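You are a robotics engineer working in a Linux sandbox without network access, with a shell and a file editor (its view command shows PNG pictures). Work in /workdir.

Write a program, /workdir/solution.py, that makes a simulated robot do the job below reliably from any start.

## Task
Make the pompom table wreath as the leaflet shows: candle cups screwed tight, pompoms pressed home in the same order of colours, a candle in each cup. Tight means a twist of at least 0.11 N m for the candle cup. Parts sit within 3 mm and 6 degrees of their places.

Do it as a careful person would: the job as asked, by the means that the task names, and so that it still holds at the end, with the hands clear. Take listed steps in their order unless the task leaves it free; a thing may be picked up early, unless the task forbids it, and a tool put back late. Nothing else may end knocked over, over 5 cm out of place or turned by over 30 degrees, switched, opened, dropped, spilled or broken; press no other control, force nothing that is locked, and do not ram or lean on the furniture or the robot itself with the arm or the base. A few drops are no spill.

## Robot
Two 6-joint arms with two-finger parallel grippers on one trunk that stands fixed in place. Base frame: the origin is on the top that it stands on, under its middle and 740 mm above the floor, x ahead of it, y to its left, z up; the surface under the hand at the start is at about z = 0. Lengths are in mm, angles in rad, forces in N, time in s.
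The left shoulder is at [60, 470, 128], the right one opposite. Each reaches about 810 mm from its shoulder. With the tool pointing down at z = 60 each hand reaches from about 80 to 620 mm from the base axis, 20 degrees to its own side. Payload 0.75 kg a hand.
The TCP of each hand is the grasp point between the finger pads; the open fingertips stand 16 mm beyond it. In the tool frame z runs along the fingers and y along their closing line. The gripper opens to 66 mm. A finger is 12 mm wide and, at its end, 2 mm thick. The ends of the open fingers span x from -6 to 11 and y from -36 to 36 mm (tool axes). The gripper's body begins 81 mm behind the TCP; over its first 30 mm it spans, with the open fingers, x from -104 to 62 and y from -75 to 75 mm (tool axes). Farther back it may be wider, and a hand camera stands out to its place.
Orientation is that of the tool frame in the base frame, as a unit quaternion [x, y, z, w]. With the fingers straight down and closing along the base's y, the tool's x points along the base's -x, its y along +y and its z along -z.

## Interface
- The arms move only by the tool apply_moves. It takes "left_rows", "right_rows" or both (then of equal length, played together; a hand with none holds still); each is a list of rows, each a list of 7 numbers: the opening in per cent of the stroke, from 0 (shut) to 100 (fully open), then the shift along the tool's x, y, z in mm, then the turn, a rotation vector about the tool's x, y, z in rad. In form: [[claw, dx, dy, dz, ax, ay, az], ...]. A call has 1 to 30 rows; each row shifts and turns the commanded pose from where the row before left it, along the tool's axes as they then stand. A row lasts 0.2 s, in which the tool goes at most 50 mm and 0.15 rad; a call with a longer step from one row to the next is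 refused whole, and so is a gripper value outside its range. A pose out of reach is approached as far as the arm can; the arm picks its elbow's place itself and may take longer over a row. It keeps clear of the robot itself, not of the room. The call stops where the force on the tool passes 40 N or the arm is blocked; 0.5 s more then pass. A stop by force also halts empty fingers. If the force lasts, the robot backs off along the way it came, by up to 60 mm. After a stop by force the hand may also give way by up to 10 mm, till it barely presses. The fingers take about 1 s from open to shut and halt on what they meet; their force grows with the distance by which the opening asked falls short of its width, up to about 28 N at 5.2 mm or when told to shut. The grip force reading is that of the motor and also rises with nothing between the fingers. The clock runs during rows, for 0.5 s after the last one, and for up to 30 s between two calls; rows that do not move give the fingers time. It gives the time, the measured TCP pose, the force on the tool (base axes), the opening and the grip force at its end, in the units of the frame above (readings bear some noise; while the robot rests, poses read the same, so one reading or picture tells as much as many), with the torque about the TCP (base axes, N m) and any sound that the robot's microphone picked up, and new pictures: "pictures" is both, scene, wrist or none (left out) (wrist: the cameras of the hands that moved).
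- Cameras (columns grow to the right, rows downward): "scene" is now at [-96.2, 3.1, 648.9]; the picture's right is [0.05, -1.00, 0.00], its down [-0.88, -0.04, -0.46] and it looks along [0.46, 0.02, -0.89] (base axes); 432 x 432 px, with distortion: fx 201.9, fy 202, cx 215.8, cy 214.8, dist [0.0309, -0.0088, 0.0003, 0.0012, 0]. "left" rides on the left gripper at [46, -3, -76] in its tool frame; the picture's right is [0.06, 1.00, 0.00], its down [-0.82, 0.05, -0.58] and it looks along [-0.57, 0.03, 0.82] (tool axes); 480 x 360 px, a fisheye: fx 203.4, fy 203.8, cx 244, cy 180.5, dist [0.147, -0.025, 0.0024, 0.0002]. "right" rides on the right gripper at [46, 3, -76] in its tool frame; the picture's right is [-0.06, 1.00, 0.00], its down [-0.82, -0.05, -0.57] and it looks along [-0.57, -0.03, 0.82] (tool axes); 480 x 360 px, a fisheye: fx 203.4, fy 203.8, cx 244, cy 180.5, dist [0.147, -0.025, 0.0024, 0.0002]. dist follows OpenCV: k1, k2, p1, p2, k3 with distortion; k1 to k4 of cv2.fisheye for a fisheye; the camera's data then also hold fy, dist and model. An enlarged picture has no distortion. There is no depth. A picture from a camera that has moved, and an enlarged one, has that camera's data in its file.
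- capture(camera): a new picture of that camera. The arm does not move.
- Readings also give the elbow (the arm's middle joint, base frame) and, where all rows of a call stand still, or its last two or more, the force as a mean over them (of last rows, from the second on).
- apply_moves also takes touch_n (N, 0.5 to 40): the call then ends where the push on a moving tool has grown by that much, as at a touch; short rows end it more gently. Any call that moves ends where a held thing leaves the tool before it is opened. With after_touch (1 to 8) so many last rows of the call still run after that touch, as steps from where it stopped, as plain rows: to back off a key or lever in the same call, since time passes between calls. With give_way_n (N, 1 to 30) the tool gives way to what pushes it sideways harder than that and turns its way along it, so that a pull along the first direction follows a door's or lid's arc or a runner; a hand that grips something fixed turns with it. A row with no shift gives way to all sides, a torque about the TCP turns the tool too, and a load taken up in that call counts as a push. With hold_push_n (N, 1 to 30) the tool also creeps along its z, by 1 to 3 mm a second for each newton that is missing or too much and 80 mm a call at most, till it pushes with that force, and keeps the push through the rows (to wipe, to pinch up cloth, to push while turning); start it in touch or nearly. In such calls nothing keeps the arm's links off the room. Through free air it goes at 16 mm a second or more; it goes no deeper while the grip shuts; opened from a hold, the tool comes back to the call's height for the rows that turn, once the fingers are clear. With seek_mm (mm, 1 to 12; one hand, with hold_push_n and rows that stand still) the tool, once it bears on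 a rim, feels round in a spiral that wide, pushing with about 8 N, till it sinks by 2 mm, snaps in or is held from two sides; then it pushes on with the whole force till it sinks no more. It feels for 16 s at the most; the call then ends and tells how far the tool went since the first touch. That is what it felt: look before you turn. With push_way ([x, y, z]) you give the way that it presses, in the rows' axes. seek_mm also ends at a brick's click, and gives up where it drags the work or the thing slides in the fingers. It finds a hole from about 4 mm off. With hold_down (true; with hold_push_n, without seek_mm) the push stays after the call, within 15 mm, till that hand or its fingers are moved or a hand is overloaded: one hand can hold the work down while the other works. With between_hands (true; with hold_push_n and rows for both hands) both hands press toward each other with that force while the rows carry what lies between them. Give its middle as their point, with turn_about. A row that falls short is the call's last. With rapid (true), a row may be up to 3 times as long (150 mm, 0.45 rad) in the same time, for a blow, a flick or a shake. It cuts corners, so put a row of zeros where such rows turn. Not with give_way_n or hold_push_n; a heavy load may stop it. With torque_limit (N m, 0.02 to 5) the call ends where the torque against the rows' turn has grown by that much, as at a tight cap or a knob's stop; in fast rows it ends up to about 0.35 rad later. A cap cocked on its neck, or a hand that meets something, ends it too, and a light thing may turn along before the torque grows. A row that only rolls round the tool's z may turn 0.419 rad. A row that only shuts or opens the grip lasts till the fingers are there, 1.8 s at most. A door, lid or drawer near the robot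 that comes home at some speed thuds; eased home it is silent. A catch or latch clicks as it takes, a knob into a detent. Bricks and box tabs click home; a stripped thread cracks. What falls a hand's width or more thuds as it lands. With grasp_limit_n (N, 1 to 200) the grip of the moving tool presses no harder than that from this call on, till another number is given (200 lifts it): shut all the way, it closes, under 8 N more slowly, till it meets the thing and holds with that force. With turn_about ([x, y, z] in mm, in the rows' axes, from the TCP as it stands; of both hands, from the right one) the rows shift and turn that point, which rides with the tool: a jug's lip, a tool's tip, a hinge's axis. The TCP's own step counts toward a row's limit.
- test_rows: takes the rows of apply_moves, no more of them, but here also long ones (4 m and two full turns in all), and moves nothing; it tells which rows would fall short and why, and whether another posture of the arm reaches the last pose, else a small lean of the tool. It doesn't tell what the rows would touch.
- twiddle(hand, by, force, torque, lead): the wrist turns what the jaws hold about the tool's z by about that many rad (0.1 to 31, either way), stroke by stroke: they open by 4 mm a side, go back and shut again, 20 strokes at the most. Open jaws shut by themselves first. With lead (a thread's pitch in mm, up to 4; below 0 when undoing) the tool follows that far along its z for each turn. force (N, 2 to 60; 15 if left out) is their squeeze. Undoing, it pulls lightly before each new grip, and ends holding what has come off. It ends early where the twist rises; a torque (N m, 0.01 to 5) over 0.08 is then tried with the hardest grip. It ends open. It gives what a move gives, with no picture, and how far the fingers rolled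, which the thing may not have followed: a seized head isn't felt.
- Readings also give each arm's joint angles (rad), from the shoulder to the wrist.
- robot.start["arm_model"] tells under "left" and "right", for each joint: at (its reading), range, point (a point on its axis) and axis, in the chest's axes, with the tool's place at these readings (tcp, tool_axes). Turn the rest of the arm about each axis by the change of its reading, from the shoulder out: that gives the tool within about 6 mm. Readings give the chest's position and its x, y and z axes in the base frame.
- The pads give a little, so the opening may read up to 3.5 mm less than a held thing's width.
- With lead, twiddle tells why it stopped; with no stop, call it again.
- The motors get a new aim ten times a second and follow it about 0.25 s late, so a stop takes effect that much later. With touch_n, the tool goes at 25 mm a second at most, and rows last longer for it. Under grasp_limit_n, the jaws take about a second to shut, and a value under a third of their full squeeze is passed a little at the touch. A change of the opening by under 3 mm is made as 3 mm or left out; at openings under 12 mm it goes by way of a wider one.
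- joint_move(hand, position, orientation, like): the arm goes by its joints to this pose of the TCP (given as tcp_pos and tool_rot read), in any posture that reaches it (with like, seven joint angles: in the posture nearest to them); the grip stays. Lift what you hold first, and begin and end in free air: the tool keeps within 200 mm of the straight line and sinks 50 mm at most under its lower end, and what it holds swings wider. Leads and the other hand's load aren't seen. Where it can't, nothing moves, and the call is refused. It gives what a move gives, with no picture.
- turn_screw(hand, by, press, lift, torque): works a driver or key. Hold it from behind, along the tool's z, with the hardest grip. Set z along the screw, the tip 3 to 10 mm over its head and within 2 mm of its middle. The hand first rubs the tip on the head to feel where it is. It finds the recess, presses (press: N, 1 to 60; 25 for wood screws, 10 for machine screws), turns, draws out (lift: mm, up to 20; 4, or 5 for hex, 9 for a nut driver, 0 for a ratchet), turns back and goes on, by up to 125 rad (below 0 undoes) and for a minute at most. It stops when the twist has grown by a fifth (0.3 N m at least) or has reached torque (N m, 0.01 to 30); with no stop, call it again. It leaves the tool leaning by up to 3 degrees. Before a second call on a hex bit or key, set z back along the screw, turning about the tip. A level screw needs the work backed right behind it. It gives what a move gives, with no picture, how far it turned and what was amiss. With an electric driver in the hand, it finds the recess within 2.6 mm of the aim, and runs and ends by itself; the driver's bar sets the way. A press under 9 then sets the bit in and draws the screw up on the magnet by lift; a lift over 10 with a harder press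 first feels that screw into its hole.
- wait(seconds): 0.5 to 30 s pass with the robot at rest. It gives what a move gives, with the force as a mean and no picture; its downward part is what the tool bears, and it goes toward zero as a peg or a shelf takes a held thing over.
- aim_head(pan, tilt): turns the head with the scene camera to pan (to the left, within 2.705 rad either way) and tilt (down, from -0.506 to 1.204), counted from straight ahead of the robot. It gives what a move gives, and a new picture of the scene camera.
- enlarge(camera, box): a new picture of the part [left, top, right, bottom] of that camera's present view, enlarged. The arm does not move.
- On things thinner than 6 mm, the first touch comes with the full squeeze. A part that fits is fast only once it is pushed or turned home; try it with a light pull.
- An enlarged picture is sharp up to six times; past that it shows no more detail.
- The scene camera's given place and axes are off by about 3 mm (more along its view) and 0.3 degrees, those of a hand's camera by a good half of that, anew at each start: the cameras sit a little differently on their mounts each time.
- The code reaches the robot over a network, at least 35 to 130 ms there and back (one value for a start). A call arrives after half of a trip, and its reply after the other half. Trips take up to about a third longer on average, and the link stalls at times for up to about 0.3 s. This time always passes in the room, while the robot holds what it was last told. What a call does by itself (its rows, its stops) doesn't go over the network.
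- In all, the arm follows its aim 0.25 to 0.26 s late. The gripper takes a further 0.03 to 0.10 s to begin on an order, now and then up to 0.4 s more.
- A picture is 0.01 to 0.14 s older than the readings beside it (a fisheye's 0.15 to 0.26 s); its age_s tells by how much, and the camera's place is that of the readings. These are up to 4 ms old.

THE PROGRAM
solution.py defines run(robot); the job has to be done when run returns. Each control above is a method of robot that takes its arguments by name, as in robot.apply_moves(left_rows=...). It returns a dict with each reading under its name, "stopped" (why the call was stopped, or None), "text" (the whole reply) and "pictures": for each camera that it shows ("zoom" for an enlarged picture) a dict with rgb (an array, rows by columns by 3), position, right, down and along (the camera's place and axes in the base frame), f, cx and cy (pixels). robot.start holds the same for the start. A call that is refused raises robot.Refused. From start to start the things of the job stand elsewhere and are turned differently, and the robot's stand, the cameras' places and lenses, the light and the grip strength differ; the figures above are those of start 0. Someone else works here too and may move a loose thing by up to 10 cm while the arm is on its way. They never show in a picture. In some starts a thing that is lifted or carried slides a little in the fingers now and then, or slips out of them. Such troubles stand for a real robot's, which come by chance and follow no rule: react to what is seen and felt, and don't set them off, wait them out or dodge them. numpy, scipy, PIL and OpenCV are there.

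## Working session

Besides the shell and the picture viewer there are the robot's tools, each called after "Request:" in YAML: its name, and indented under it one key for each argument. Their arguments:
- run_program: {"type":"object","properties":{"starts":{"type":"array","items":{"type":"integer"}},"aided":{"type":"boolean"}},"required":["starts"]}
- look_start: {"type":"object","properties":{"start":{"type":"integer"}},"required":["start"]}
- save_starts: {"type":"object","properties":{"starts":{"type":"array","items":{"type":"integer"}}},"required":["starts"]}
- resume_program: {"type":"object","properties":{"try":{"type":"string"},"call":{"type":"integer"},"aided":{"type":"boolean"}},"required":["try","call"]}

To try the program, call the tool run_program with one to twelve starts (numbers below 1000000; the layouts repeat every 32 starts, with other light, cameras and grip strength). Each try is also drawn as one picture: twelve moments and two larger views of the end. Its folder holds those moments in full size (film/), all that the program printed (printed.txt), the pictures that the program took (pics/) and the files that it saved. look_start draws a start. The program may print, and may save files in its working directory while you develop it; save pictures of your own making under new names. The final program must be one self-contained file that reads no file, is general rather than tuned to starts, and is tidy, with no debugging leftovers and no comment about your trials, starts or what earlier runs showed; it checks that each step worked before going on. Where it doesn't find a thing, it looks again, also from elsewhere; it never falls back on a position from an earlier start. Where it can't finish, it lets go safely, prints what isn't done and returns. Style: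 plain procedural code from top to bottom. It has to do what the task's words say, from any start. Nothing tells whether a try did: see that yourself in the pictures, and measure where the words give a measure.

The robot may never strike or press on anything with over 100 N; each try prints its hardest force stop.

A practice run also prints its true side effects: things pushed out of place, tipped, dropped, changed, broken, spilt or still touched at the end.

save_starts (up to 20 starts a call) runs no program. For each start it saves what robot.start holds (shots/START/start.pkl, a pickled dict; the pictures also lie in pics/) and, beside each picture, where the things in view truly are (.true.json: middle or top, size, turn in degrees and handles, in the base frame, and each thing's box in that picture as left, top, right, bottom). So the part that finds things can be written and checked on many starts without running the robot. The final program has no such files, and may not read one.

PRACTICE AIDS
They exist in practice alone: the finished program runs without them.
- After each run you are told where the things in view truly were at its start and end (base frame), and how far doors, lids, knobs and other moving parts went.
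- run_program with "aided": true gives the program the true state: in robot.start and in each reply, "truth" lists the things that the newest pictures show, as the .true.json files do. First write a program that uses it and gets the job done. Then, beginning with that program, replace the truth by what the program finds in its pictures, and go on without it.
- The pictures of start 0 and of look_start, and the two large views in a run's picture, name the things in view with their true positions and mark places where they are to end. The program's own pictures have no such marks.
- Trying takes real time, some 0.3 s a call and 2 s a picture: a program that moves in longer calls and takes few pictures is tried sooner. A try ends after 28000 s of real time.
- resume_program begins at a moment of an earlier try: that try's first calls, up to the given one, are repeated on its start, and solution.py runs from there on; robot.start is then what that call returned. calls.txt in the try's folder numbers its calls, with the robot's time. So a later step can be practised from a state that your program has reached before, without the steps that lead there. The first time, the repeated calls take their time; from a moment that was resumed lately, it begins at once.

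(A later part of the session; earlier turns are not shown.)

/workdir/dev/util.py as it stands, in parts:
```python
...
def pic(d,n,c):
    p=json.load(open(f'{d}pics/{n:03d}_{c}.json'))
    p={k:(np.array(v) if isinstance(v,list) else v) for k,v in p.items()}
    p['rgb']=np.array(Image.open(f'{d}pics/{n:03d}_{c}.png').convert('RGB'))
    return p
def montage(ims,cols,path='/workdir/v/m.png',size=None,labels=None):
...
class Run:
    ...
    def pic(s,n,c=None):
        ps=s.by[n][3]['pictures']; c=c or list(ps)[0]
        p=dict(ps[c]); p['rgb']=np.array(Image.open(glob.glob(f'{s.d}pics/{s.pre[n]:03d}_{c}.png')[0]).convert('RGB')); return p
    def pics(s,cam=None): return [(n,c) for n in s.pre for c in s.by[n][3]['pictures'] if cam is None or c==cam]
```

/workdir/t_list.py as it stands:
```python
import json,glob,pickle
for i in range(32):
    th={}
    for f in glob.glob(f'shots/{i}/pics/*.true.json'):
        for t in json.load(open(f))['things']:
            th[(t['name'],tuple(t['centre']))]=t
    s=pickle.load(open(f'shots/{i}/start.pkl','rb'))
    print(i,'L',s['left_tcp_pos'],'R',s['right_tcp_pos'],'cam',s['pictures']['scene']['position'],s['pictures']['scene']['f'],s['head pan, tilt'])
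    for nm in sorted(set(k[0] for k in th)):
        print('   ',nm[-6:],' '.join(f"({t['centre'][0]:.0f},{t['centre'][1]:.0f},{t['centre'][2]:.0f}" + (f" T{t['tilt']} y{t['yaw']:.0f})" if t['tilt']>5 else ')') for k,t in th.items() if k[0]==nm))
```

```bash
cd /workdir && cat dev/e10.py dev/h6.py dev/h8.py dev/e8.py dev/e9.py; ls runs; ls runs/013_start3 runs/013_start3/pics | head -80
```

```text
def run(robot):
    world, arms = setup(robot)
    zoom_scene(world, on_board(world, [[230, 210, 20], [230, -210, 20], [300, 210, 260], [300, -210, 260]]), 0)
    for s in (1, -1):
        for x in ((30, 330), (300, 640)):
            zoom_scene(world, np.array([[a, s * b, 30] for a in x for b in (130, 590)]), 0)
    dbg('origin', world.origin, world.yaw, world.scene_error)
    views = []
    for h, a in arms.items():
        s = SIDE[h]
        for (x, y, z, heading, tilt) in [(470, 430, 210, 0, -0.3), (470, 260, 190, -0.8, -0.2), (230, 240, 200, -1.5, -0.3), (250, 470, 200, 0.3, -0.3)]:
            r = jgo(a, tool_frame(s * heading, tilt), [x, s * y, z], settle=1, pictures='wrist')
            v = learn_from(world, a, r['pictures'][h]); views.append((_L.n, h, v['frame'], v['eye']))
        park(a)
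    _pk.dump(dict(views=views, origin=world.origin, yaw=world.yaw, ring=world.ring, scene_error=world.scene_error, errors={h: a.error for h, a in arms.items()},
                  mounts={h: (a.mount, a.mount_frame) for h, a in arms.items()}), open('state.pkl', 'wb'))
PAD=np.array([2.5,0,3.0])
def zoomhand(arm, pt, half=60):
    v = hand_view(arm, arm.robot.start['pictures'][arm.hand]); u = project(v, pt)
    return arm.robot.enlarge(camera=arm.hand, box=[int(u[0]-half),int(u[1]-half*.75),int(u[0]+half),int(u[1]+half*.75)])
def rep(tag, a, pt, goal):
    f, t = tool_pose(a); r=a.reply
    dbg(tag, np.round(t + f @ pt - goal,1), 'F', r[a.hand+'_force'], 'Tz', r[a.hand+'_ft_torque'][2], 'w', a.width, r[a.hand+'_grip_force'], r['stopped'] or '', *[l for l in r['text'].split('\n') if not l.startswith(('left','right','chest','head','clock'))])
def truth(r, near):
    ts = r.get('truth') or []
    if isinstance(ts, dict): ts = ts.get('things', [])
    return [(t['name'][-6:], t['centre'], t['tilt'], t['yaw']) for t in ts if norm(np.array(t['centre'][:2]) - near[:2]) < 40]
def pick(world, a, p, f, pt, claw=85):
    jgo(a, f, p - f @ pt + [0, 0, 150])
    r=go_straight(a, f, p - f @ pt + [0, 0, 60], claw=claw, settle=1, pictures='wrist'); learn_from(world, a, r['pictures'][a.hand]); dbg('truth', truth(r, p))
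    go_straight(a, f, p - f @ pt, 0.4)
    dbg('tune', fine_tune(a, f, p - f @ pt, pt, 0.6))
    f1, t1 = tool_pose(a)
    set_claw(a, 0, pictures='wrist'); rep('shut', a, pt, p)
    f1, t1 = tool_pose(a)
    go_straight(a, f, p - f @ pt + [0, 0, 25], 0.25)
    go_straight(a, f, p - f @ pt + [0, 0, 110], pictures='wrist')
    return f1, t1

def where(a, pt):
    f, t = tool_pose(a); return t + f @ pt
def way(a, f, pt, pts, forces, **o):
    qs = joints_for(a, np.broadcast_to(f, (len(pts), 3, 3)), np.array(pts) - f @ pt)
    down = -jacobian(a.hand, qs[0], chain(a.hand, qs[0])[1] + f @ pt)[2] / 1000
    qs = qs + np.outer(np.broadcast_to(forces, len(qs)), GIVE * down)
    aims, lead, prev = [], np.zeros(6), a.q
    for q in qs:
        lead = np.clip(lead + (q - prev) / 0.002, -1, 1); prev = q
        aims.append(rest_aim(a, q) + FRICTION * lead)
    return play_rows(a, aims, a.claw, **o)
def feel(a, f, pt, g):
    go_straight(a, f, g - f @ pt + [0, 0, 4], 0.1); fine_tune(a, f, g - f @ pt + [0, 0, 3], pt, 0.8, 1)
    way(a, f, pt, [g + [0, 0, z] for z in (1.5, 0, -1, -1, -1, -1)], [0, 0, 1, 3, 5, 7]); log = [np.round(where(a, pt) - g, 1).tolist() + [a.reply[a.hand + '_force'][2]]]
    for r in (2.3, 3.4, 4.5):
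        if (where(a, pt) - g)[2] < -4: break
        an = np.arange(10) * 2 * np.pi / 9
        way(a, f, pt, [g + [r * np.cos(t), r * np.sin(t), -1] for t in an] + [g + [0, 0, -1]] * 3, [3.5] * 11 + [6, 7])
        log.append(np.round(where(a, pt) - g, 1).tolist() + [a.reply[a.hand + '_force'][2]])
    dbg('feel', *log)
    return (where(a, pt) - g)[2] < -4
def lag(a):
    return round(-SIDE[a.hand] * (solve_joints(a.hand, *a.aim)[5] - a.q[5]) * 1000)
def roll(a, to, per=0.41, lead=0, **o):
    d = -SIDE[a.hand] * (to - solve_joints(a.hand, *a.aim)[5]); n = int(abs(d) / per) + 1
    r = a.robot.apply_moves(**{a.hand + '_rows': [[a.claw, 0, 0, lead * d / n / 6.283, 0, 0, d / n]] * n}, **o); take_reading(a, r)
    a.aim = a.aim[0] @ about_z(np.array(d)), a.aim[1] + a.aim[0][:, 2] * lead * d / 6.283
    if r['stopped']: a.aim = chain(a.hand, a.q)[:2]
    return r

def where(a, pt):
    f, t = tool_pose(a); return t + f @ pt
def way(a, f, pt, pts, forces, **o):
    qs = joints_for(a, np.broadcast_to(f, (len(pts), 3, 3)), np.array(pts) - f @ pt)
    down = -jacobian(a.hand, qs[0], chain(a.hand, qs[0])[1] + f @ pt)[2] / 1000
    qs = qs + np.outer(np.broadcast_to(forces, len(qs)), GIVE * down)
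    aims, lead, prev = [], np.zeros(6), a.q
    for q in qs:
        lead = np.clip(lead + (q - prev) / 0.002, -1, 1); prev = q
        aims.append(rest_aim(a, q) + FRICTION * lead)
    return play_rows(a, aims, a.claw, **o)
def feel(a, f, pt, g):
    go_straight(a, f, g - f @ pt + [0, 0, 4], 0.1); fine_tune(a, f, g - f @ pt + [0, 0, 3], pt, 0.8, 1)
    way(a, f, pt, [g + [0, 0, z] for z in (1.5, 0, -1, -1, -1, -1)], [0, 0, 1, 3, 5, 7]); log = [np.round(where(a, pt) - g, 1).tolist() + [a.reply[a.hand + '_force'][2]]]
    for r in (2.3, 3.4, 4.5):
        if (where(a, pt) - g)[2] < -4: break
        an = np.arange(10) * 2 * np.pi / 9
        way(a, f, pt, [g + [r * np.cos(t), r * np.sin(t), -1] for t in an] + [g + [0, 0, -1]] * 3, [3.5] * 11 + [6, 7])
        log.append(np.round(where(a, pt) - g, 1).tolist() + [a.reply[a.hand + '_force'][2]])
    dbg('feel', *log)
    return (where(a, pt) - g)[2] < -4
def lag(a):
    return round(-SIDE[a.hand] * (solve_joints(a.hand, *a.aim)[5] - a.q[5]) * 1000)
def roll(a, to, per=0.41, lead=0, **o):
    d = -SIDE[a.hand] * (to - solve_joints(a.hand, *a.aim)[5]); n = int(abs(d) / per) + 1
    r = a.robot.apply_moves(**{a.hand + '_rows': [[a.claw, 0, 0, lead * d / n / 6.283, 0, 0, d / n]] * n}, **o); take_reading(a, r)
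    a.aim = a.aim[0] @ about_z(np.array(d)), a.aim[1] + a.aim[0][:, 2] * lead * d / 6.283
    if r['stopped']: a.aim = chain(a.hand, a.q)[:2]
    return r
def cup(world, a, p, idx, mode):
    s = SIDE[a.hand]
    f = tool_frame(0); pt = np.array([0, 0, 0.]); p = np.array([p[0], p[1], 31.0]) + world.bias
    f1, t1 = pick(world, a, p, f, pt)
    foot = f1.T @ (p * [1, 1, 0] + [0, 0, 9] - t1); foot[1] = 0; dbg('foot', foot)
    st = on_ring(world.ring, PLACES[idx])
    r=go_straight(a, f, st - f @ foot + [0, 0, 70], settle=1, pictures='wrist'); learn_from(world, a, r['pictures'][a.hand])
    r=go_straight(a, f, st - f @ foot + [0, 0, 25], 0.5, settle=1, pictures='wrist'); learn_from(world, a, r['pictures'][a.hand])
    st = on_ring(world.ring, PLACES[idx])
    if not feel(a, f, foot, st + [0, 0, 10]): return
    way(a, f, foot, [st + [0, 0, 3]] * 2, 3); rep('seated', a, foot, st); dbg(truth(zoomhand(a, st + [0, 0, 15]), st))
    set_claw(a, 0, grasp_limit_n=16)
    total = 0
    for k in range(6):
        q0 = a.q[5]; to = -s * 2.9
        r = roll(a, to, per=mode[0], lead=1, torque_limit=mode[1]); total += abs(a.q[5] - q0); rep(f'turn {total:.2f} lag {lag(a)}', a, foot, st); dbg(truth(zoomhand(a, st + [0, 0, 15]), st))
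        if r['stopped']: break
        set_claw(a, 44); roll(a, s * 2.9); f2, t2 = tool_pose(a); fine_tune(a, f2, st + [0, 0, 23], pt, 0.8, 1); set_claw(a, 0); rep('regrip', a, foot, st)
    set_claw(a, 44, grasp_limit_n=200); sync_aim(a); roll(a, 0); f2, t2 = tool_pose(a); fine_tune(a, f2, st + [0, 0, 23], pt, 0.8, 2); set_claw(a, 0); dbg('curve', truth(zoomhand(a, st + [0, 0, 15]), st))
    if mode[2]:
        t0 = a.reply['clock']; r = a.robot.twiddle(hand=a.hand, by=2, force=20, torque=0.2, lead=1.0); take_reading(a, r); rep(f'twiddle {r["clock"]-t0:.0f}', a, foot, st); a.claw = 100.; sync_aim(a)
    else:
        q0 = a.q[5]; c0 = solve_joints(a.hand, *a.aim)[5]
        for k in range(10):
            r = roll(a, c0 - s * 0.015 * (k + 1), 0.1); dbg(f'cmd {15 * (k + 1)} got {-s * (a.q[5] - q0) * 1000:.0f} lag {lag(a)} Tz', r[a.hand + '_ft_torque'][2])
        dbg(truth(zoomhand(a, st + [0, 0, 15]), st))
        for k in range(14):
            r = roll(a, c0 - s * (0.15 - 0.02 * (k + 1)), 0.1); dbg(f'cmd {150 - 20 * (k + 1)} got {-s * (a.q[5] - q0) * 1000:.0f} lag {lag(a)} Tz', r[a.hand + '_ft_torque'][2])
    dbg(truth(zoomhand(a, st + [0, 0, 15]), st))
    set_claw(a, 50); ring_touched(world)
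    r = go_straight(a, tool_pose(a)[0], st + [0, 0, 80], settle=1, pictures='wrist'); learn_from(world, a, r['pictures'][a.hand]); dbg(truth(r, st), world.ring * [1, 1, 57.3])
def pompom(world, a, src, place, tilt):
    ball = on_board(world, RACK_HOLES[src]) + [0, 0, 21.5]
    f = tool_frame(0, tilt)
    f1, t1 = pick(world, a, ball, f, PAD)
    tip = f1.T @ (ball - [0, 0, 37.5] - t1); tip[1] = (f1.T @ [0, 0, -37.5])[1]
    hole = on_ring(world.ring, PLACES[place])
    go_straight(a, f, hole - f @ tip + [0, 0, 70])
    r=go_straight(a, f, hole - f @ tip + [0, 0, 14], 0.4, settle=1, pictures='wrist'); learn_from(world, a, r['pictures'][a.hand])
    hole = on_ring(world.ring, PLACES[place]); zoomhand(a, hole + [0, 0, 15])
    if not feel(a, f, tip, hole): return
    way(a, f, tip, [hole + [0, 0, -z] for z in (8, 11, 14, 15, 15)], [0, 0, 2, 5, 8]); rep('8N', a, tip, hole)
    set_claw(a, 54); go_straight(a, f, hole + [0, 0, 85], 0.5)
    g = tool_frame(0); end = np.array([2.5, 0, 16.0])
    go_straight(a, g, hole + [0, 0, 56] - g @ end, 0.5, claw=20, settle=3)
    way(a, g, end, [hole + [0, 0, z] for z in (50, 46, 44, 44, 44, 44, 44, 44)], [0, 0, 3, 10, 20, 30, 33, 33]); rep('press', a, end, hole)
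    r = go_straight(a, f, hole + [0, 0, 85], 0.3, claw=85, pictures='wrist'); dbg(truth(r, hole))
    go_straight(a, f, hole + [0, 0, 22] - f @ PAD, 0.3); set_claw(a, 0)
    for z in (26, 30, 34):
        go_straight(a, f, hole - f @ PAD + [0, 0, z], 0.08); rep(f'pull {z}', a, PAD, hole)
    dbg(truth(zoomhand(a, hole + [0, 0, 10]), hole))
    set_claw(a, 54); go_straight(a, f, hole + [0, 0, 105], 0.5)
def run(robot):
    world, arms = setup(robot); L, R = arms['left'], arms['right']
    world.bias = world.origin - [384, 20, 0]
    ts = robot.start['truth']; ts = ts['things'] if isinstance(ts, dict) else ts
    cups = sorted([t['centre'] for t in ts if 'cup' in t['name']], key=lambda c: c[1])
    k = [201.9, 208.0, 219.9, 206.2].index(robot.start['pictures']['scene']['f'])
    cup(world, L, cups[2], 6, [(0.41, 0.1, 0), (0.41, 0.15, 0), (0.2, 0.1, 1), (0.41, 0.07, 0)][k]); park(L)
    cup(world, R, cups[1], 10, [(0.2, 0.1, 0), (0.41, 0.1, 1), (0.41, 0.1, 0), (0.2, 0.15, 0)][k])
    pompom(world, R, 7, 12, 0.5); park(R)

def pompom(world, a, src, places, tilt=0.5):
    ball = on_board(world, RACK_HOLES[src]) + [0, 0, 21.5]
    f = tool_frame(0, tilt)
    f1, t1 = pick(world, a, ball, f, PAD)
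    tip = f1.T @ (ball - [0, 0, 37.5] - t1); tip[1] = (f1.T @ [0, 0, -37.5])[1]
    for place in places:
        hole = on_ring(world.ring, PLACES[place])
        go_straight(a, f, hole - f @ tip + [0, 0, 50])
        r=go_straight(a, f, hole - f @ tip + [0, 0, 14], 0.4, settle=1, pictures='wrist'); learn_from(world, a, r['pictures'][a.hand])
        hole = on_ring(world.ring, PLACES[place]); zoomhand(a, hole + [0, 0, 15]); dbg('PLACE', src, place)
        if feel(a, f, tip, hole):
            for z, F in ((8, 1), (11, 2), (14, 3), (15, 8), (15, 12)):
                way(a, f, tip, [hole + [0, 0, -z]] * 2, F); rep(f'{z} {F}', a, tip, hole)
            dbg(truth(zoomhand(a, hole + [0, 0, 10]), hole))
            if place == places[-1]: break
            way(a, f, tip, [hole + [0, 0, -z] for z in (13, 11, 9, 7)], 0); rep('pull', a, tip, hole)
            r = zoomhand(a, hole + [0, 0, 10]); dbg(truth(r, hole))
        go_straight(a, f, hole - f @ tip + [0, 0, 14], 0.15); rep('out', a, tip, hole); ring_touched(world)
    set_claw(a, 54); r = go_straight(a, f, hole + [0, 0, 105], 0.5, pictures='wrist'); dbg(truth(r, hole))
def run(robot):
    world, arms = setup(robot); L, R = arms['left'], arms['right']
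    zoom_scene(world, on_board(world, [[230, 210, 20], [230, -210, 20], [300, 210, 260], [300, -210, 260]]), 0)
    pompom(world, R, 7, [13, 12, 11]); park(R)
    pompom(world, L, 2, [3, 5, 4]); park(L)
003_start0
004_start0
005_start0
005_start1
005_start6
006_start1
007_start1
008_start1
009_start0
009_start32
010_start0
010_start64
011_start0
011_start1
011_start2
011_start6
012_start0
012_start1
012_start2
013_start118
013_start12
013_start152
013_start17
013_start190
013_start20
013_start224
013_start27
013_start3
013_start41
013_start79
013_start8
runs/013_start3:
calls.txt
dbg.txt
film
film.png
log.pkl
pics
printed.txt
solution.py
state.pkl

runs/013_start3/pics:
000_left.json
000_left.png
000_right.json
000_right.png
000_scene.json
000_scene.png
006_scene.json
006_scene.png
007_zoom.json
007_zoom.png
008_zoom.json
008_zoom.png
009_zoom.json
009_zoom.png
010_left.json
010_left.png
011_left.json
011_left.png
013_left.json
013_left.png
014_left.json
014_left.png
016_left.json
016_left.png
019_right.json
019_right.png
020_right.json
020_right.png
022_right.json
022_right.png
023_right.json
023_right.png
025_right.json
025_right.png
028_zoom.json
028_zoom.png
029_zoom.json
029_zoom.png
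030_zoom.json
030_zoom.png
031_zoom.json
031_zoom.png
032_zoom.json
032_zoom.png
033_left.json
033_left.png
034_left.json
034_left.png
036_left.json
036_left.png
037_left.json
037_left.png
040_right.json
040_right.png
041_right.json
041_right.png
043_right.json
043_right.png
044_right.json
044_right.png
```

View /workdir/start0/pics/000_scene.png

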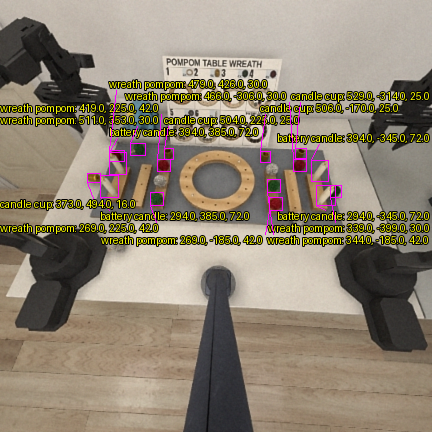

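```bash
cd /workdir && cat > t1.py <<'E'
import sys; sys.path.insert(0,'dev')
from util import *
S=[3,8,17,20,27,41,118,152,190,224]
R={s:Run(f'013_start{s}') for s in S}
montage([R[s].pic(21)['rgb'] for s in S],4,size=(432,432),labels=S)
print(R[3].pics(), R[3].pic(21)['rgb'].shape)
montage([R[s].pic(n)['rgb'] for s in (3,17,27) for n in (22,23,24,25)],4,path='v/m2.png',size=(432,432))
E
python3 t1.py
```

```text
[(0, 'scene'), (0, 'right'), (0, 'left'), (5, 'scene'), (6, 'zoom'), (7, 'zoom'), (8, 'zoom'), (9, 'left'), (10, 'left'), (11, 'left'), (12, 'left'), (13, 'left'), (15, 'right'), (16, 'right'), (17, 'right'), (18, 'right'), (19, 'right'), (21, 'zoom'), (22, 'zoom'), (23, 'zoom'), (24, 'zoom'), (25, 'zoom'), (26, 'left'), (27, 'left'), (28, 'left'), (29, 'left'), (31, 'right'), (32, 'right'), (33, 'right'), (34, 'right')] (432, 432, 3)
```

View /workdir/v/m.png

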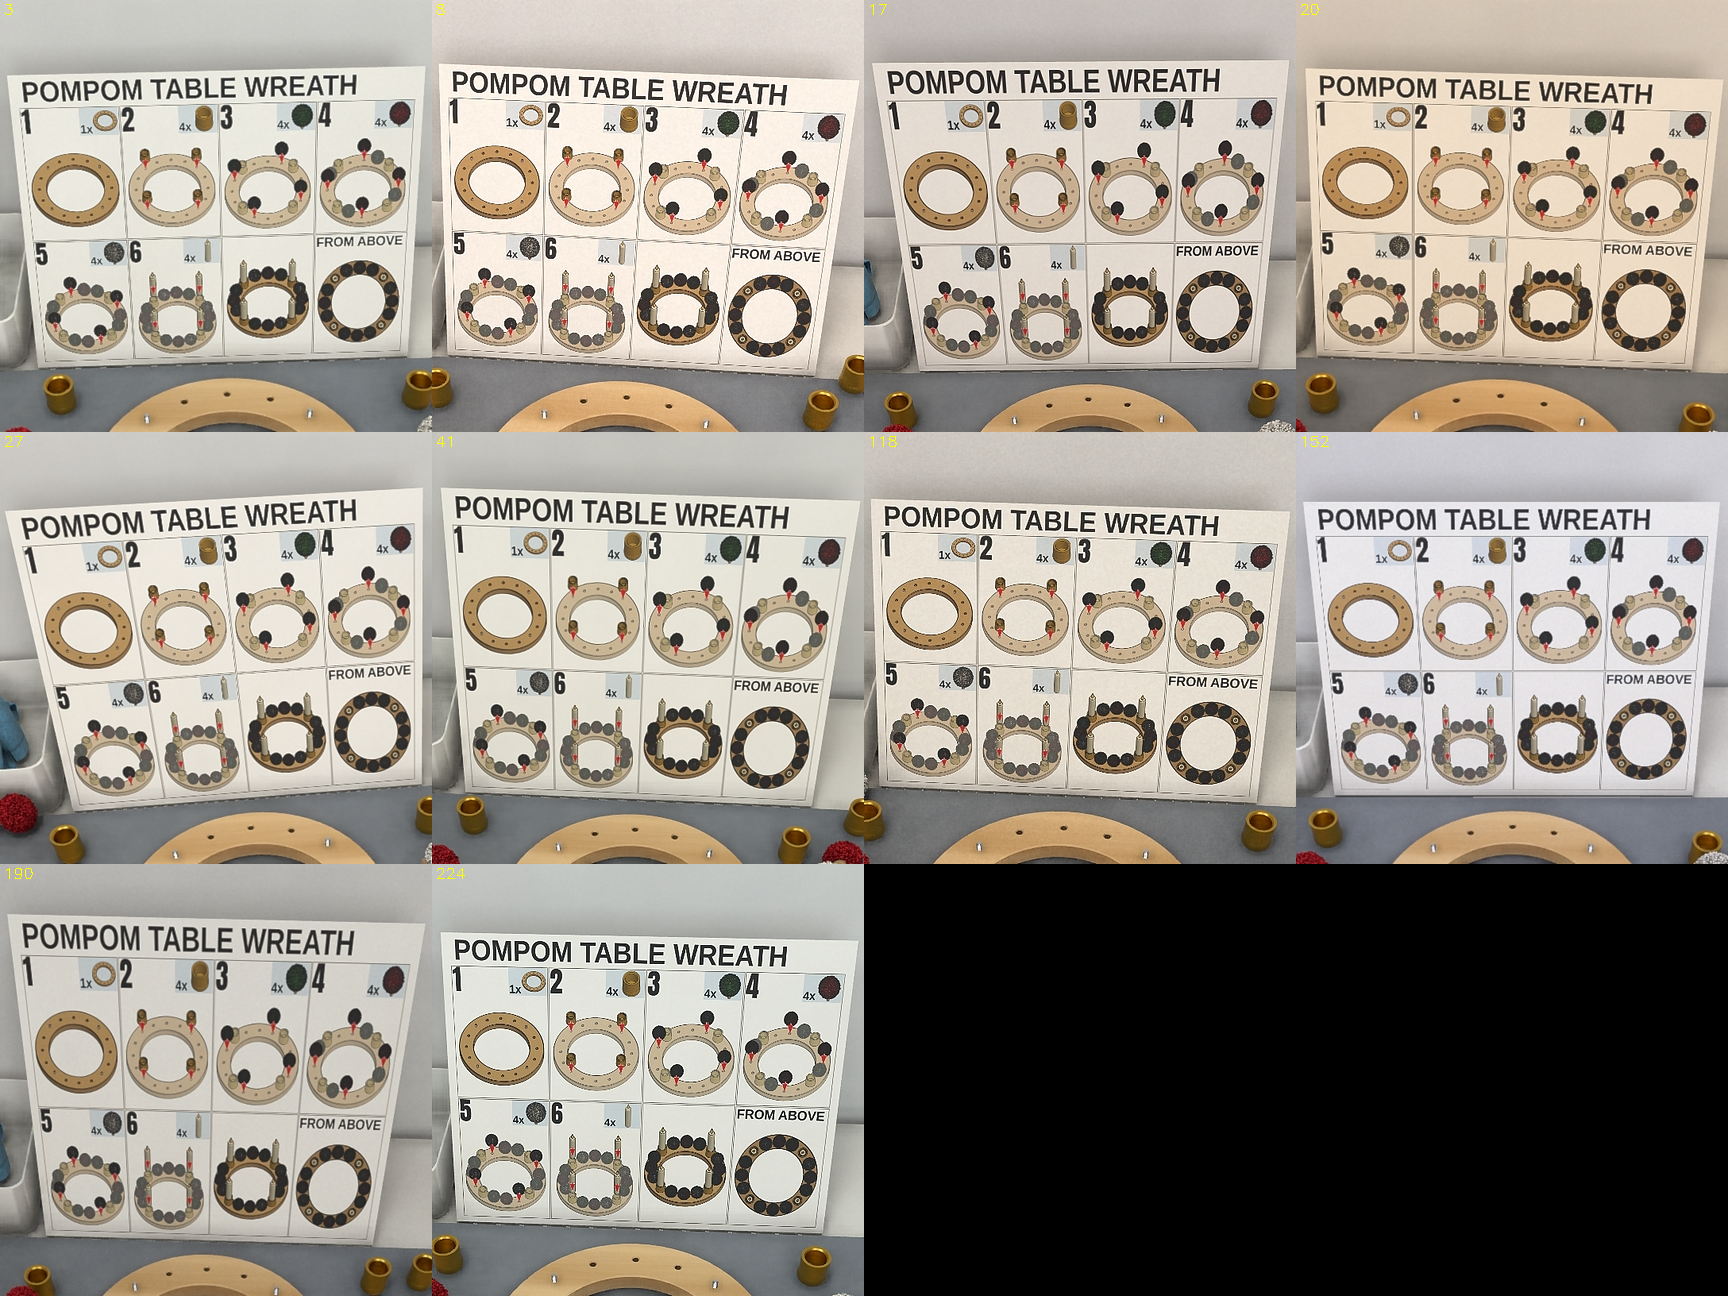

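View /workdir/v/m2.png

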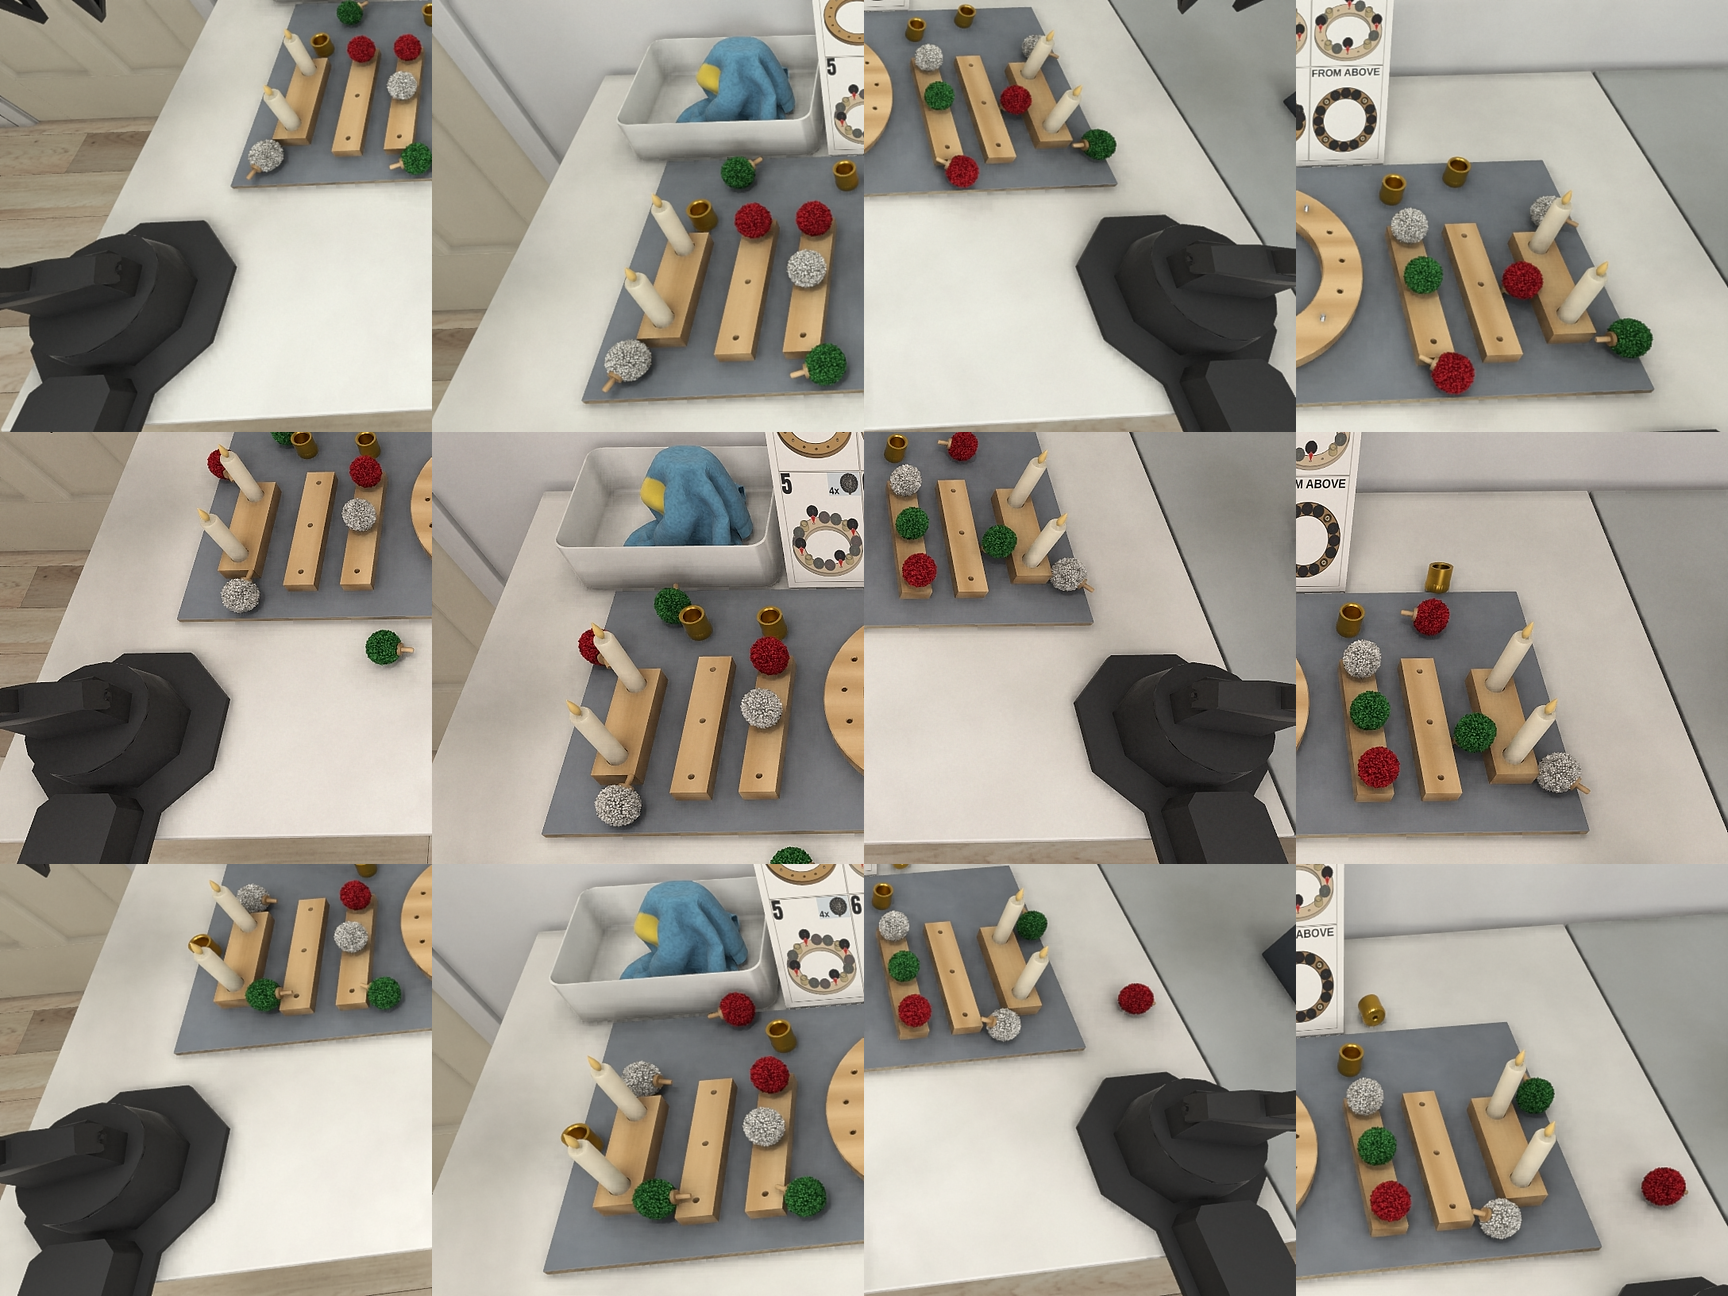

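```bash
cd /workdir && cat > t1.py <<'E'
import sys; sys.path.insert(0,'dev')
from util import *
S=[17,27]
R={s:Run(f'013_start{s}') for s in S}
montage([R[s].pic(n)['rgb'] for s in S for n in (26,27,28,29,31,32,33,34)],4)
r=R[17]
print(r.by[21][3].keys()); print(r.by[26][3]['truth'])
E
python3 t1.py; python3 t_list.py | head -70
```

```text
dict_keys(['stopped', 'text', '4.06 times; it has an f, cx and cy of its own', 'truth', 'pictures'])
[{'name': 'battery candle', 'centre': [294.0, 385.0, 72.0], 'size': [22.0, 22.0, 125.0], 'yaw': -90.0, 'tilt': 0, 'foot_top_z': [9.0, 134.0]}, {'name': 'battery candle', 'centre': [394.0, 385.0, 72.0], 'size': [22.0, 22.0, 125.0], 'yaw': -90.0, 'tilt': 0, 'foot_top_z': [9.0, 134.0]}, {'name': 'battery candle', 'centre': [294.0, -345.0, 72.0], 'size': [22.0, 22.0, 125.0], 'yaw': -90.0, 'tilt': 0, 'foot_top_z': [9.0, 134.0]}, {'name': 'battery candle', 'centre': [394.0, -345.0, 72.0], 'size': [22.0, 22.0, 125.0], 'yaw': -90.0, 'tilt': 0, 'foot_top_z': [9.0, 134.0]}, {'name': 'candle cup', 'centre': [495.0, 334.0, 25.0], 'size': [32.0, 32.0, 31.0], 'yaw': -103.0, 'tilt': 0, 'foot_top_z': [9.0, 40.0]}, {'name': 'candle cup', 'centre': [492.0, 237.0, 25.0], 'size': [32.0, 32.0, 31.0], 'yaw': 42.0, 'tilt': 0, 'foot_top_z': [9.0, 40.0]}, {'name': 'candle cup', 'centre': [504.0, -185.0, 25.0], 'size': [32.0, 32.0, 31.0], 'yaw': -90.0, 'tilt': 0, 'foot_top_z': [9.0, 40.0]}, {'name': 'candle cup', 'centre': [583.0, -314.0, 20.0], 'size': [32.0, 32.0, 31.0], 'yaw': 173.0, 'tilt': 23, 'foot_top_z': [-1.0, 41.0]}, {'name': 'wreath pompom', 'centre': [527.0, 365.0, 31.0], 'size': [43.0, 43.0, 59.0], 'yaw': -85.0, 'tilt': 90, 'foot_top_z': [8.0, 53.0]}, {'name': 'wreath pompom', 'centre': [319.0, -298.0, 35.0], 'size': [43.0, 43.0, 59.0], 'yaw': 81.0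, 'tilt': 34, 'foot_top_z': [-3.0, 72.0]}, {'name': 'wreath pompom', 'centre': [159.0, 171.0, 22.0], 'size': [43.0, 43.0, 59.0], 'yaw': 173.0, 'tilt': 90, 'foot_top_z': [-7.0, 50.0]}, {'name': 'wreath pompom', 'centre': [344.0, -185.0, 42.0], 'size': [43.0, 43.0, 59.0], 'yaw': -90.0, 'tilt': 0, 'foot_top_z': [12.0, 71.0]}, {'name': 'wreath pompom', 'centre': [419.0, 225.0, 42.0], 'size': [43.0, 43.0, 59.0], 'yaw': -90.0, 'tilt': 0, 'foot_top_z': [12.0, 71.0]}, {'name': 'wreath pompom', 'centre': [504.0, -279.0, 31.0], 'size': [43.0, 43.0, 59.0], 'yaw': -14.0, 'tilt': 90, 'foot_top_z': [0.0, 61.0]}, {'name': 'wreath pompom', 'centre': [446.0, 439.0, 31.0], 'size': [43.0, 43.0, 59.0], 'yaw': 122.0, 'tilt': 90, 'foot_top_z': [0.0, 61.0]}, {'name': 'wreath pompom', 'centre': [269.0, -185.0, 42.0], 'size': [43.0, 43.0, 59.0], 'yaw': -90.0, 'tilt': 0, 'foot_top_z': [12.0, 71.0]}]
0 L [347.7, 354.3, 266.1] R [394.6, -469.9, 202.3] cam [-96.2   3.1 648.9] 201.9 [0.049, 1.089]
    candle (294,385,72) (394,385,72) (294,-345,72) (394,-345,72)
    le cup (373,494,16 T91 y-5) (504,225,25) (506,-170,25) (529,-314,25)
    pompom (511,353,30 T90 y43) (339,-399,30 T90 y43) (269,225,42) (344,-185,42) (419,225,42) (466,-306,30 T90 y-132) (479,426,30 T90 y-120) (269,-185,42)
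1 L [297.9, 432.9, 268.4] R [395.1, -470.1, 202.3] cam [-92.6   0.8 652.3] 208.0 [0.012, 1.037]
    candle (294,385,72) (394,385,72) (294,-345,72) (394,-345,72)
    le cup (488,429,25) (504,225,25) (499,-163,25) (541,-254,25)
    pompom (208,360,31 T90 y-79) (129,-243,18 T67 y-57) (233,210,30 T92 y-60) (344,-185,42) (419,225,42) (481,-343,31 T90 y-138) (482,307,31 T90 y178) (120,-145,18 T68 y63)
2 L [316.9, 414.0, 320.4] R [394.7, -470.3, 202.2] cam [-88.2   2.  657.3] 219.9 [0.028, 0.965]
    candle (294,385,72) (394,385,72) (294,-345,72) (394,-345,72)
    le cup (497,425,25) (479,218,25) (504,-185,25) (495,-357,25)
    pompom (198,302,24 T113 y162) (481,-267,30 T90 y63) (276,202,42) (344,-185,42) (419,225,42) (419,-260,42) (470,298,30 T90 y73) (229,-177,30 T90 y19)
3 L [327.8, 260.7, 286.6] R [284.0, -45.4, 257.4] cam [-84.3  -3.2 662.4] 172.7 [-0.042, 0.895]
    candle (294,335,72) (394,335,72) (294,-395,72) (394,-395,72)
    le cup (451,328,25) (514,147,25) (504,-235,25) (533,-330,25)
    pompom (526,287,31 T90 y-137) (262,-445,31 T90 y0) (228,153,30 T90 y19) (344,-235,42) (419,175,42) (338,-348,35 T34 y166) (419,250,42) (233,-238,30 T90 y-35)
4 L [325.3, 263.8, 294.4] R [287.2, 2.3, 222.3] cam [-84.    6.7 663. ] 207.5 [0.087, 0.888]
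    candle (294,385,72) (394,385,72) (294,-345,72) (394,-345,72)
    le cup (527,332,25) (509,234,25) (485,-194,25) (561,-343,25)
    pompom (479,407,30 T90 y84) (269,-260,42) (269,225,42) (344,-185,42) (419,225,42) (280,-402,30 T90 y-148) (363,522,18 T67 y170) (206,-143,30 T90 y126)
5 L [373.2, 329.8, 264.1] R [349.6, -33.2, 222.5] cam [-81.4  -3.  666.6] 220.6 [-0.038, 0.841]
    candle (294,385,72) (394,385,72) (294,-345,72) (394,-345,72)
    le cup (474,438,25) (483,204,25) (504,-185,25) (505,-370,25)
    pompom (527,281,31 T90 y-173) (261,-413,31 T90 y-45) (269,225,42) (344,-185,42) (419,225,42) (437,-488,18 T67 y147) (439,354,30 T90 y169) (269,-185,42)
6 L [281.6, 310.5, 330.1] R [394.7, -470.2, 202.3] cam [-95.9  -2.7 649.1] 206.2 [-0.044, 1.086]
    candle (294,385,72) (394,385,72) (294,-345,72) (394,-345,72)
    le cup (464,396,25) (504,225,25) (504,-185,25) (537,-289,25)
    pompom (356,332,39) (398,-407,30 T90 y66) (222,210,30 T90 y-73) (344,-185,42) (419,225,42) (482,-353,30 T90 y-11) (239,380,30 T90 y-18) (269,-185,42)
7 L [309.4, 337.1, 327.9] R [287.5, -7.0, 222.4] cam [-98.9   5.6 646.6] 166.2 [0.093, 1.126]
    candle (294,385,72) (394,385,72) (294,-345,72) (394,-345,72)
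    le cup (476,281,25) (504,225,25) (497,-173,25)
    pompom (500,386,30 T90 y11) (269,-260,42) (174,195,18 T67 y-166) (344,-185,42) (419,225,42) (480,-271,30 T90 y105) (409,457,30 T90 y-53) (222,-196,30 T90 y47) (488,-354,30 T90 y45)
8 L [303.3, 397.3, 284.8] R [394.5, -469.2, 201.9] cam [-85.7   5.7 660.6] 181.8 [0.077, 0.92]
    candle (294,385,72) (394,385,72) (294,-345,72) (394,-345,72)
    le cup (353,457,25) (504,225,25) (504,-185,25) (561,-229,25)
    pompom (358,332,35 T90 y132) (403,-406,31 T90 y51) (269,225,42) (344,-185,42) (407,189,31 T94 y158) (444,-338,27 T69 y-60) (232,444,31 T90 y39) (269,-185,42)
9 L [291.9, 301.0, 338.7] R [395.0, -468.6, 202.2] cam [-90.4   3.  654.7] 189.2 [0.042, 1.0]
    candle (294,385,72) (394,385,72) (294,-345,72) (394,-345,72)
    le cup (464,432,25) (518,209,25) (492,-160,25) (540,-239,25)
    pompom (219,434,30 T90 y-105) (226,-386,31 T90 y-177) (269,225,42) (344,-185,42) (419,225,42) (461,-208,34 T115 y54) (271,328,39) (269,-185,42)
10 L [304.9, 401.4, 345.8] R [395.0, -469.3, 202.3] cam [-92.7  -4.6 652.4] 182.7 [-0.07, 1.035]
    candle (294,385,72) (394,385,72) (294,-345,72) (394,-345,72)
    le cup (532,317,25) (504,225,25) (481,-157,25) (551,-295,25)
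    pompom (348,460,31 T90 y152) (323,-528,22 T90 y68) (60,175,18 T67 y-105) (344,-185,42) (419,225,42) (303,-402,31 T90 y15) (429,346,30 T90 y68) (164,-164,18 T67 y177)
11 L [282.4, 356.1, 303.3] R [286.7, -2.0, 222.5] cam [-81.2   3.2 666.8] 190.8 [0.04, 0.838]
    candle (294,385,72) (394,385,72) (294,-345,72) (394,-345,72)
    le cup (539,393,25) (496,234,25) (504,-185,25) (513,-245,25)
    pompom (236,428,31 T90 y-82) (239,-408,31 T90 y154) (269,225,42) (344,-185,42) (419,225,42) (237,-304,31 T90 y136) (399,523,22 T90 y120) (269,-185,42)
12 L [271.8, 384.8, 330.0] R [395.1, -469.4, 202.1] cam [-94.4   7.6 650.9] 218.6 [0.115, 1.056]
    candle (294,435,72) (394,435,72) (294,-295,72) (394,-295,72)
    le cup (364,506,25) (504,275,25) (496,-120,25) (516,-272,25)
    pompom (456,434,30 T90 y102) (344,-359,30 T90 y-145) (228,286,30 T90 y-121) (344,-135,42) (419,275,42) (456,-341,30 T90 y62) (232,415,30 T90 y-62) (269,-135,42)
13 L [352.4, 387.1, 293.0] R [394.5, -469.2, 202.6] cam [-84.1   1.4 662.6] 173.6 [0.019, 0.894]
    candle (294,335,72) (394,335,72) (294,-395,72) (394,-395,72)
    le cup (449,382,25) (474,167,25) (479,-242,25) (518,-405,25)
    pompom (221,348,31 T90 y151) (269,-310,42) (211,154,31 T90 y-104) (344,-235,42) (419,175,42) (419,-310,42) (450,309,31 T90 y92) (225,-229,30 T90 y9)
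14 L [271.3, 375.2, 320.6] R [395.0, -470.1, 202.4] cam [-87.6   6.  658.2] 222.1 [0.084, 0.951]
    candle (294,385,72) (394,385,72) (294,-345,72) (394,-345,72)
    le cup (471,381,25) (504,225,25) (475,-188,25) (520,-301,25)
    pompom (226,357,31 T90 y-11) (368,-518,18 T68 y49) (206,204,31 T90 y-119) (344,-185,42) (460,229,33 T113 y-3) (459,-342,31 T90 y37) (490,284,31 T90 y-74) (233,-193,30 T90 y-95)
15 L [292.9, 429.1, 319.9] R [287.9, 1.3, 222.7] cam [-81.9   7.2 666.3] 182.5 [0.093, 0.843]
    candle (294,435,72) (394,435,72) (294,-295,72) (394,-295,72)
    le cup (221,470,25) (504,275,25) (509,-117,25) (513,-256,25)
    pompom (296,502,30 T90 y77) (309,-351,30 T90 y-136) (269,275,42) (344,-135,42) (419,275,42) (464,-383,19 T75 y-32) (498,365,30 T90 y10) (269,-135,42)
16 L [300.4, 291.8, 293.3] R [394.8, -470.1, 202.2] cam [-98.9   2.1 646.4] 168.9 [0.035, 1.129]
    candle (294,385,72) (394,385,72) (294,-345,72) (394,-345,72)
    le cup (488,339,25) (485,195,25) (484,-180,25) (540,-256,25)
    pompom (221,419,30 T90 y56) (269,-260,42) (246,212,42) (344,-185,42) (419,225,42) (330,-401,30 T90 y80) (308,450,30 T90 y-65) (214,-161,30 T90 y117)
17 L [444.6, 362.6, 224.9] R [395.0, -469.8, 202.4] cam [-97.3  -1.1 647.8] 174.0 [-0.017, 1.107]
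    candle (294,385,72) (394,385,72) (294,-345,72) (394,-345,72)
```

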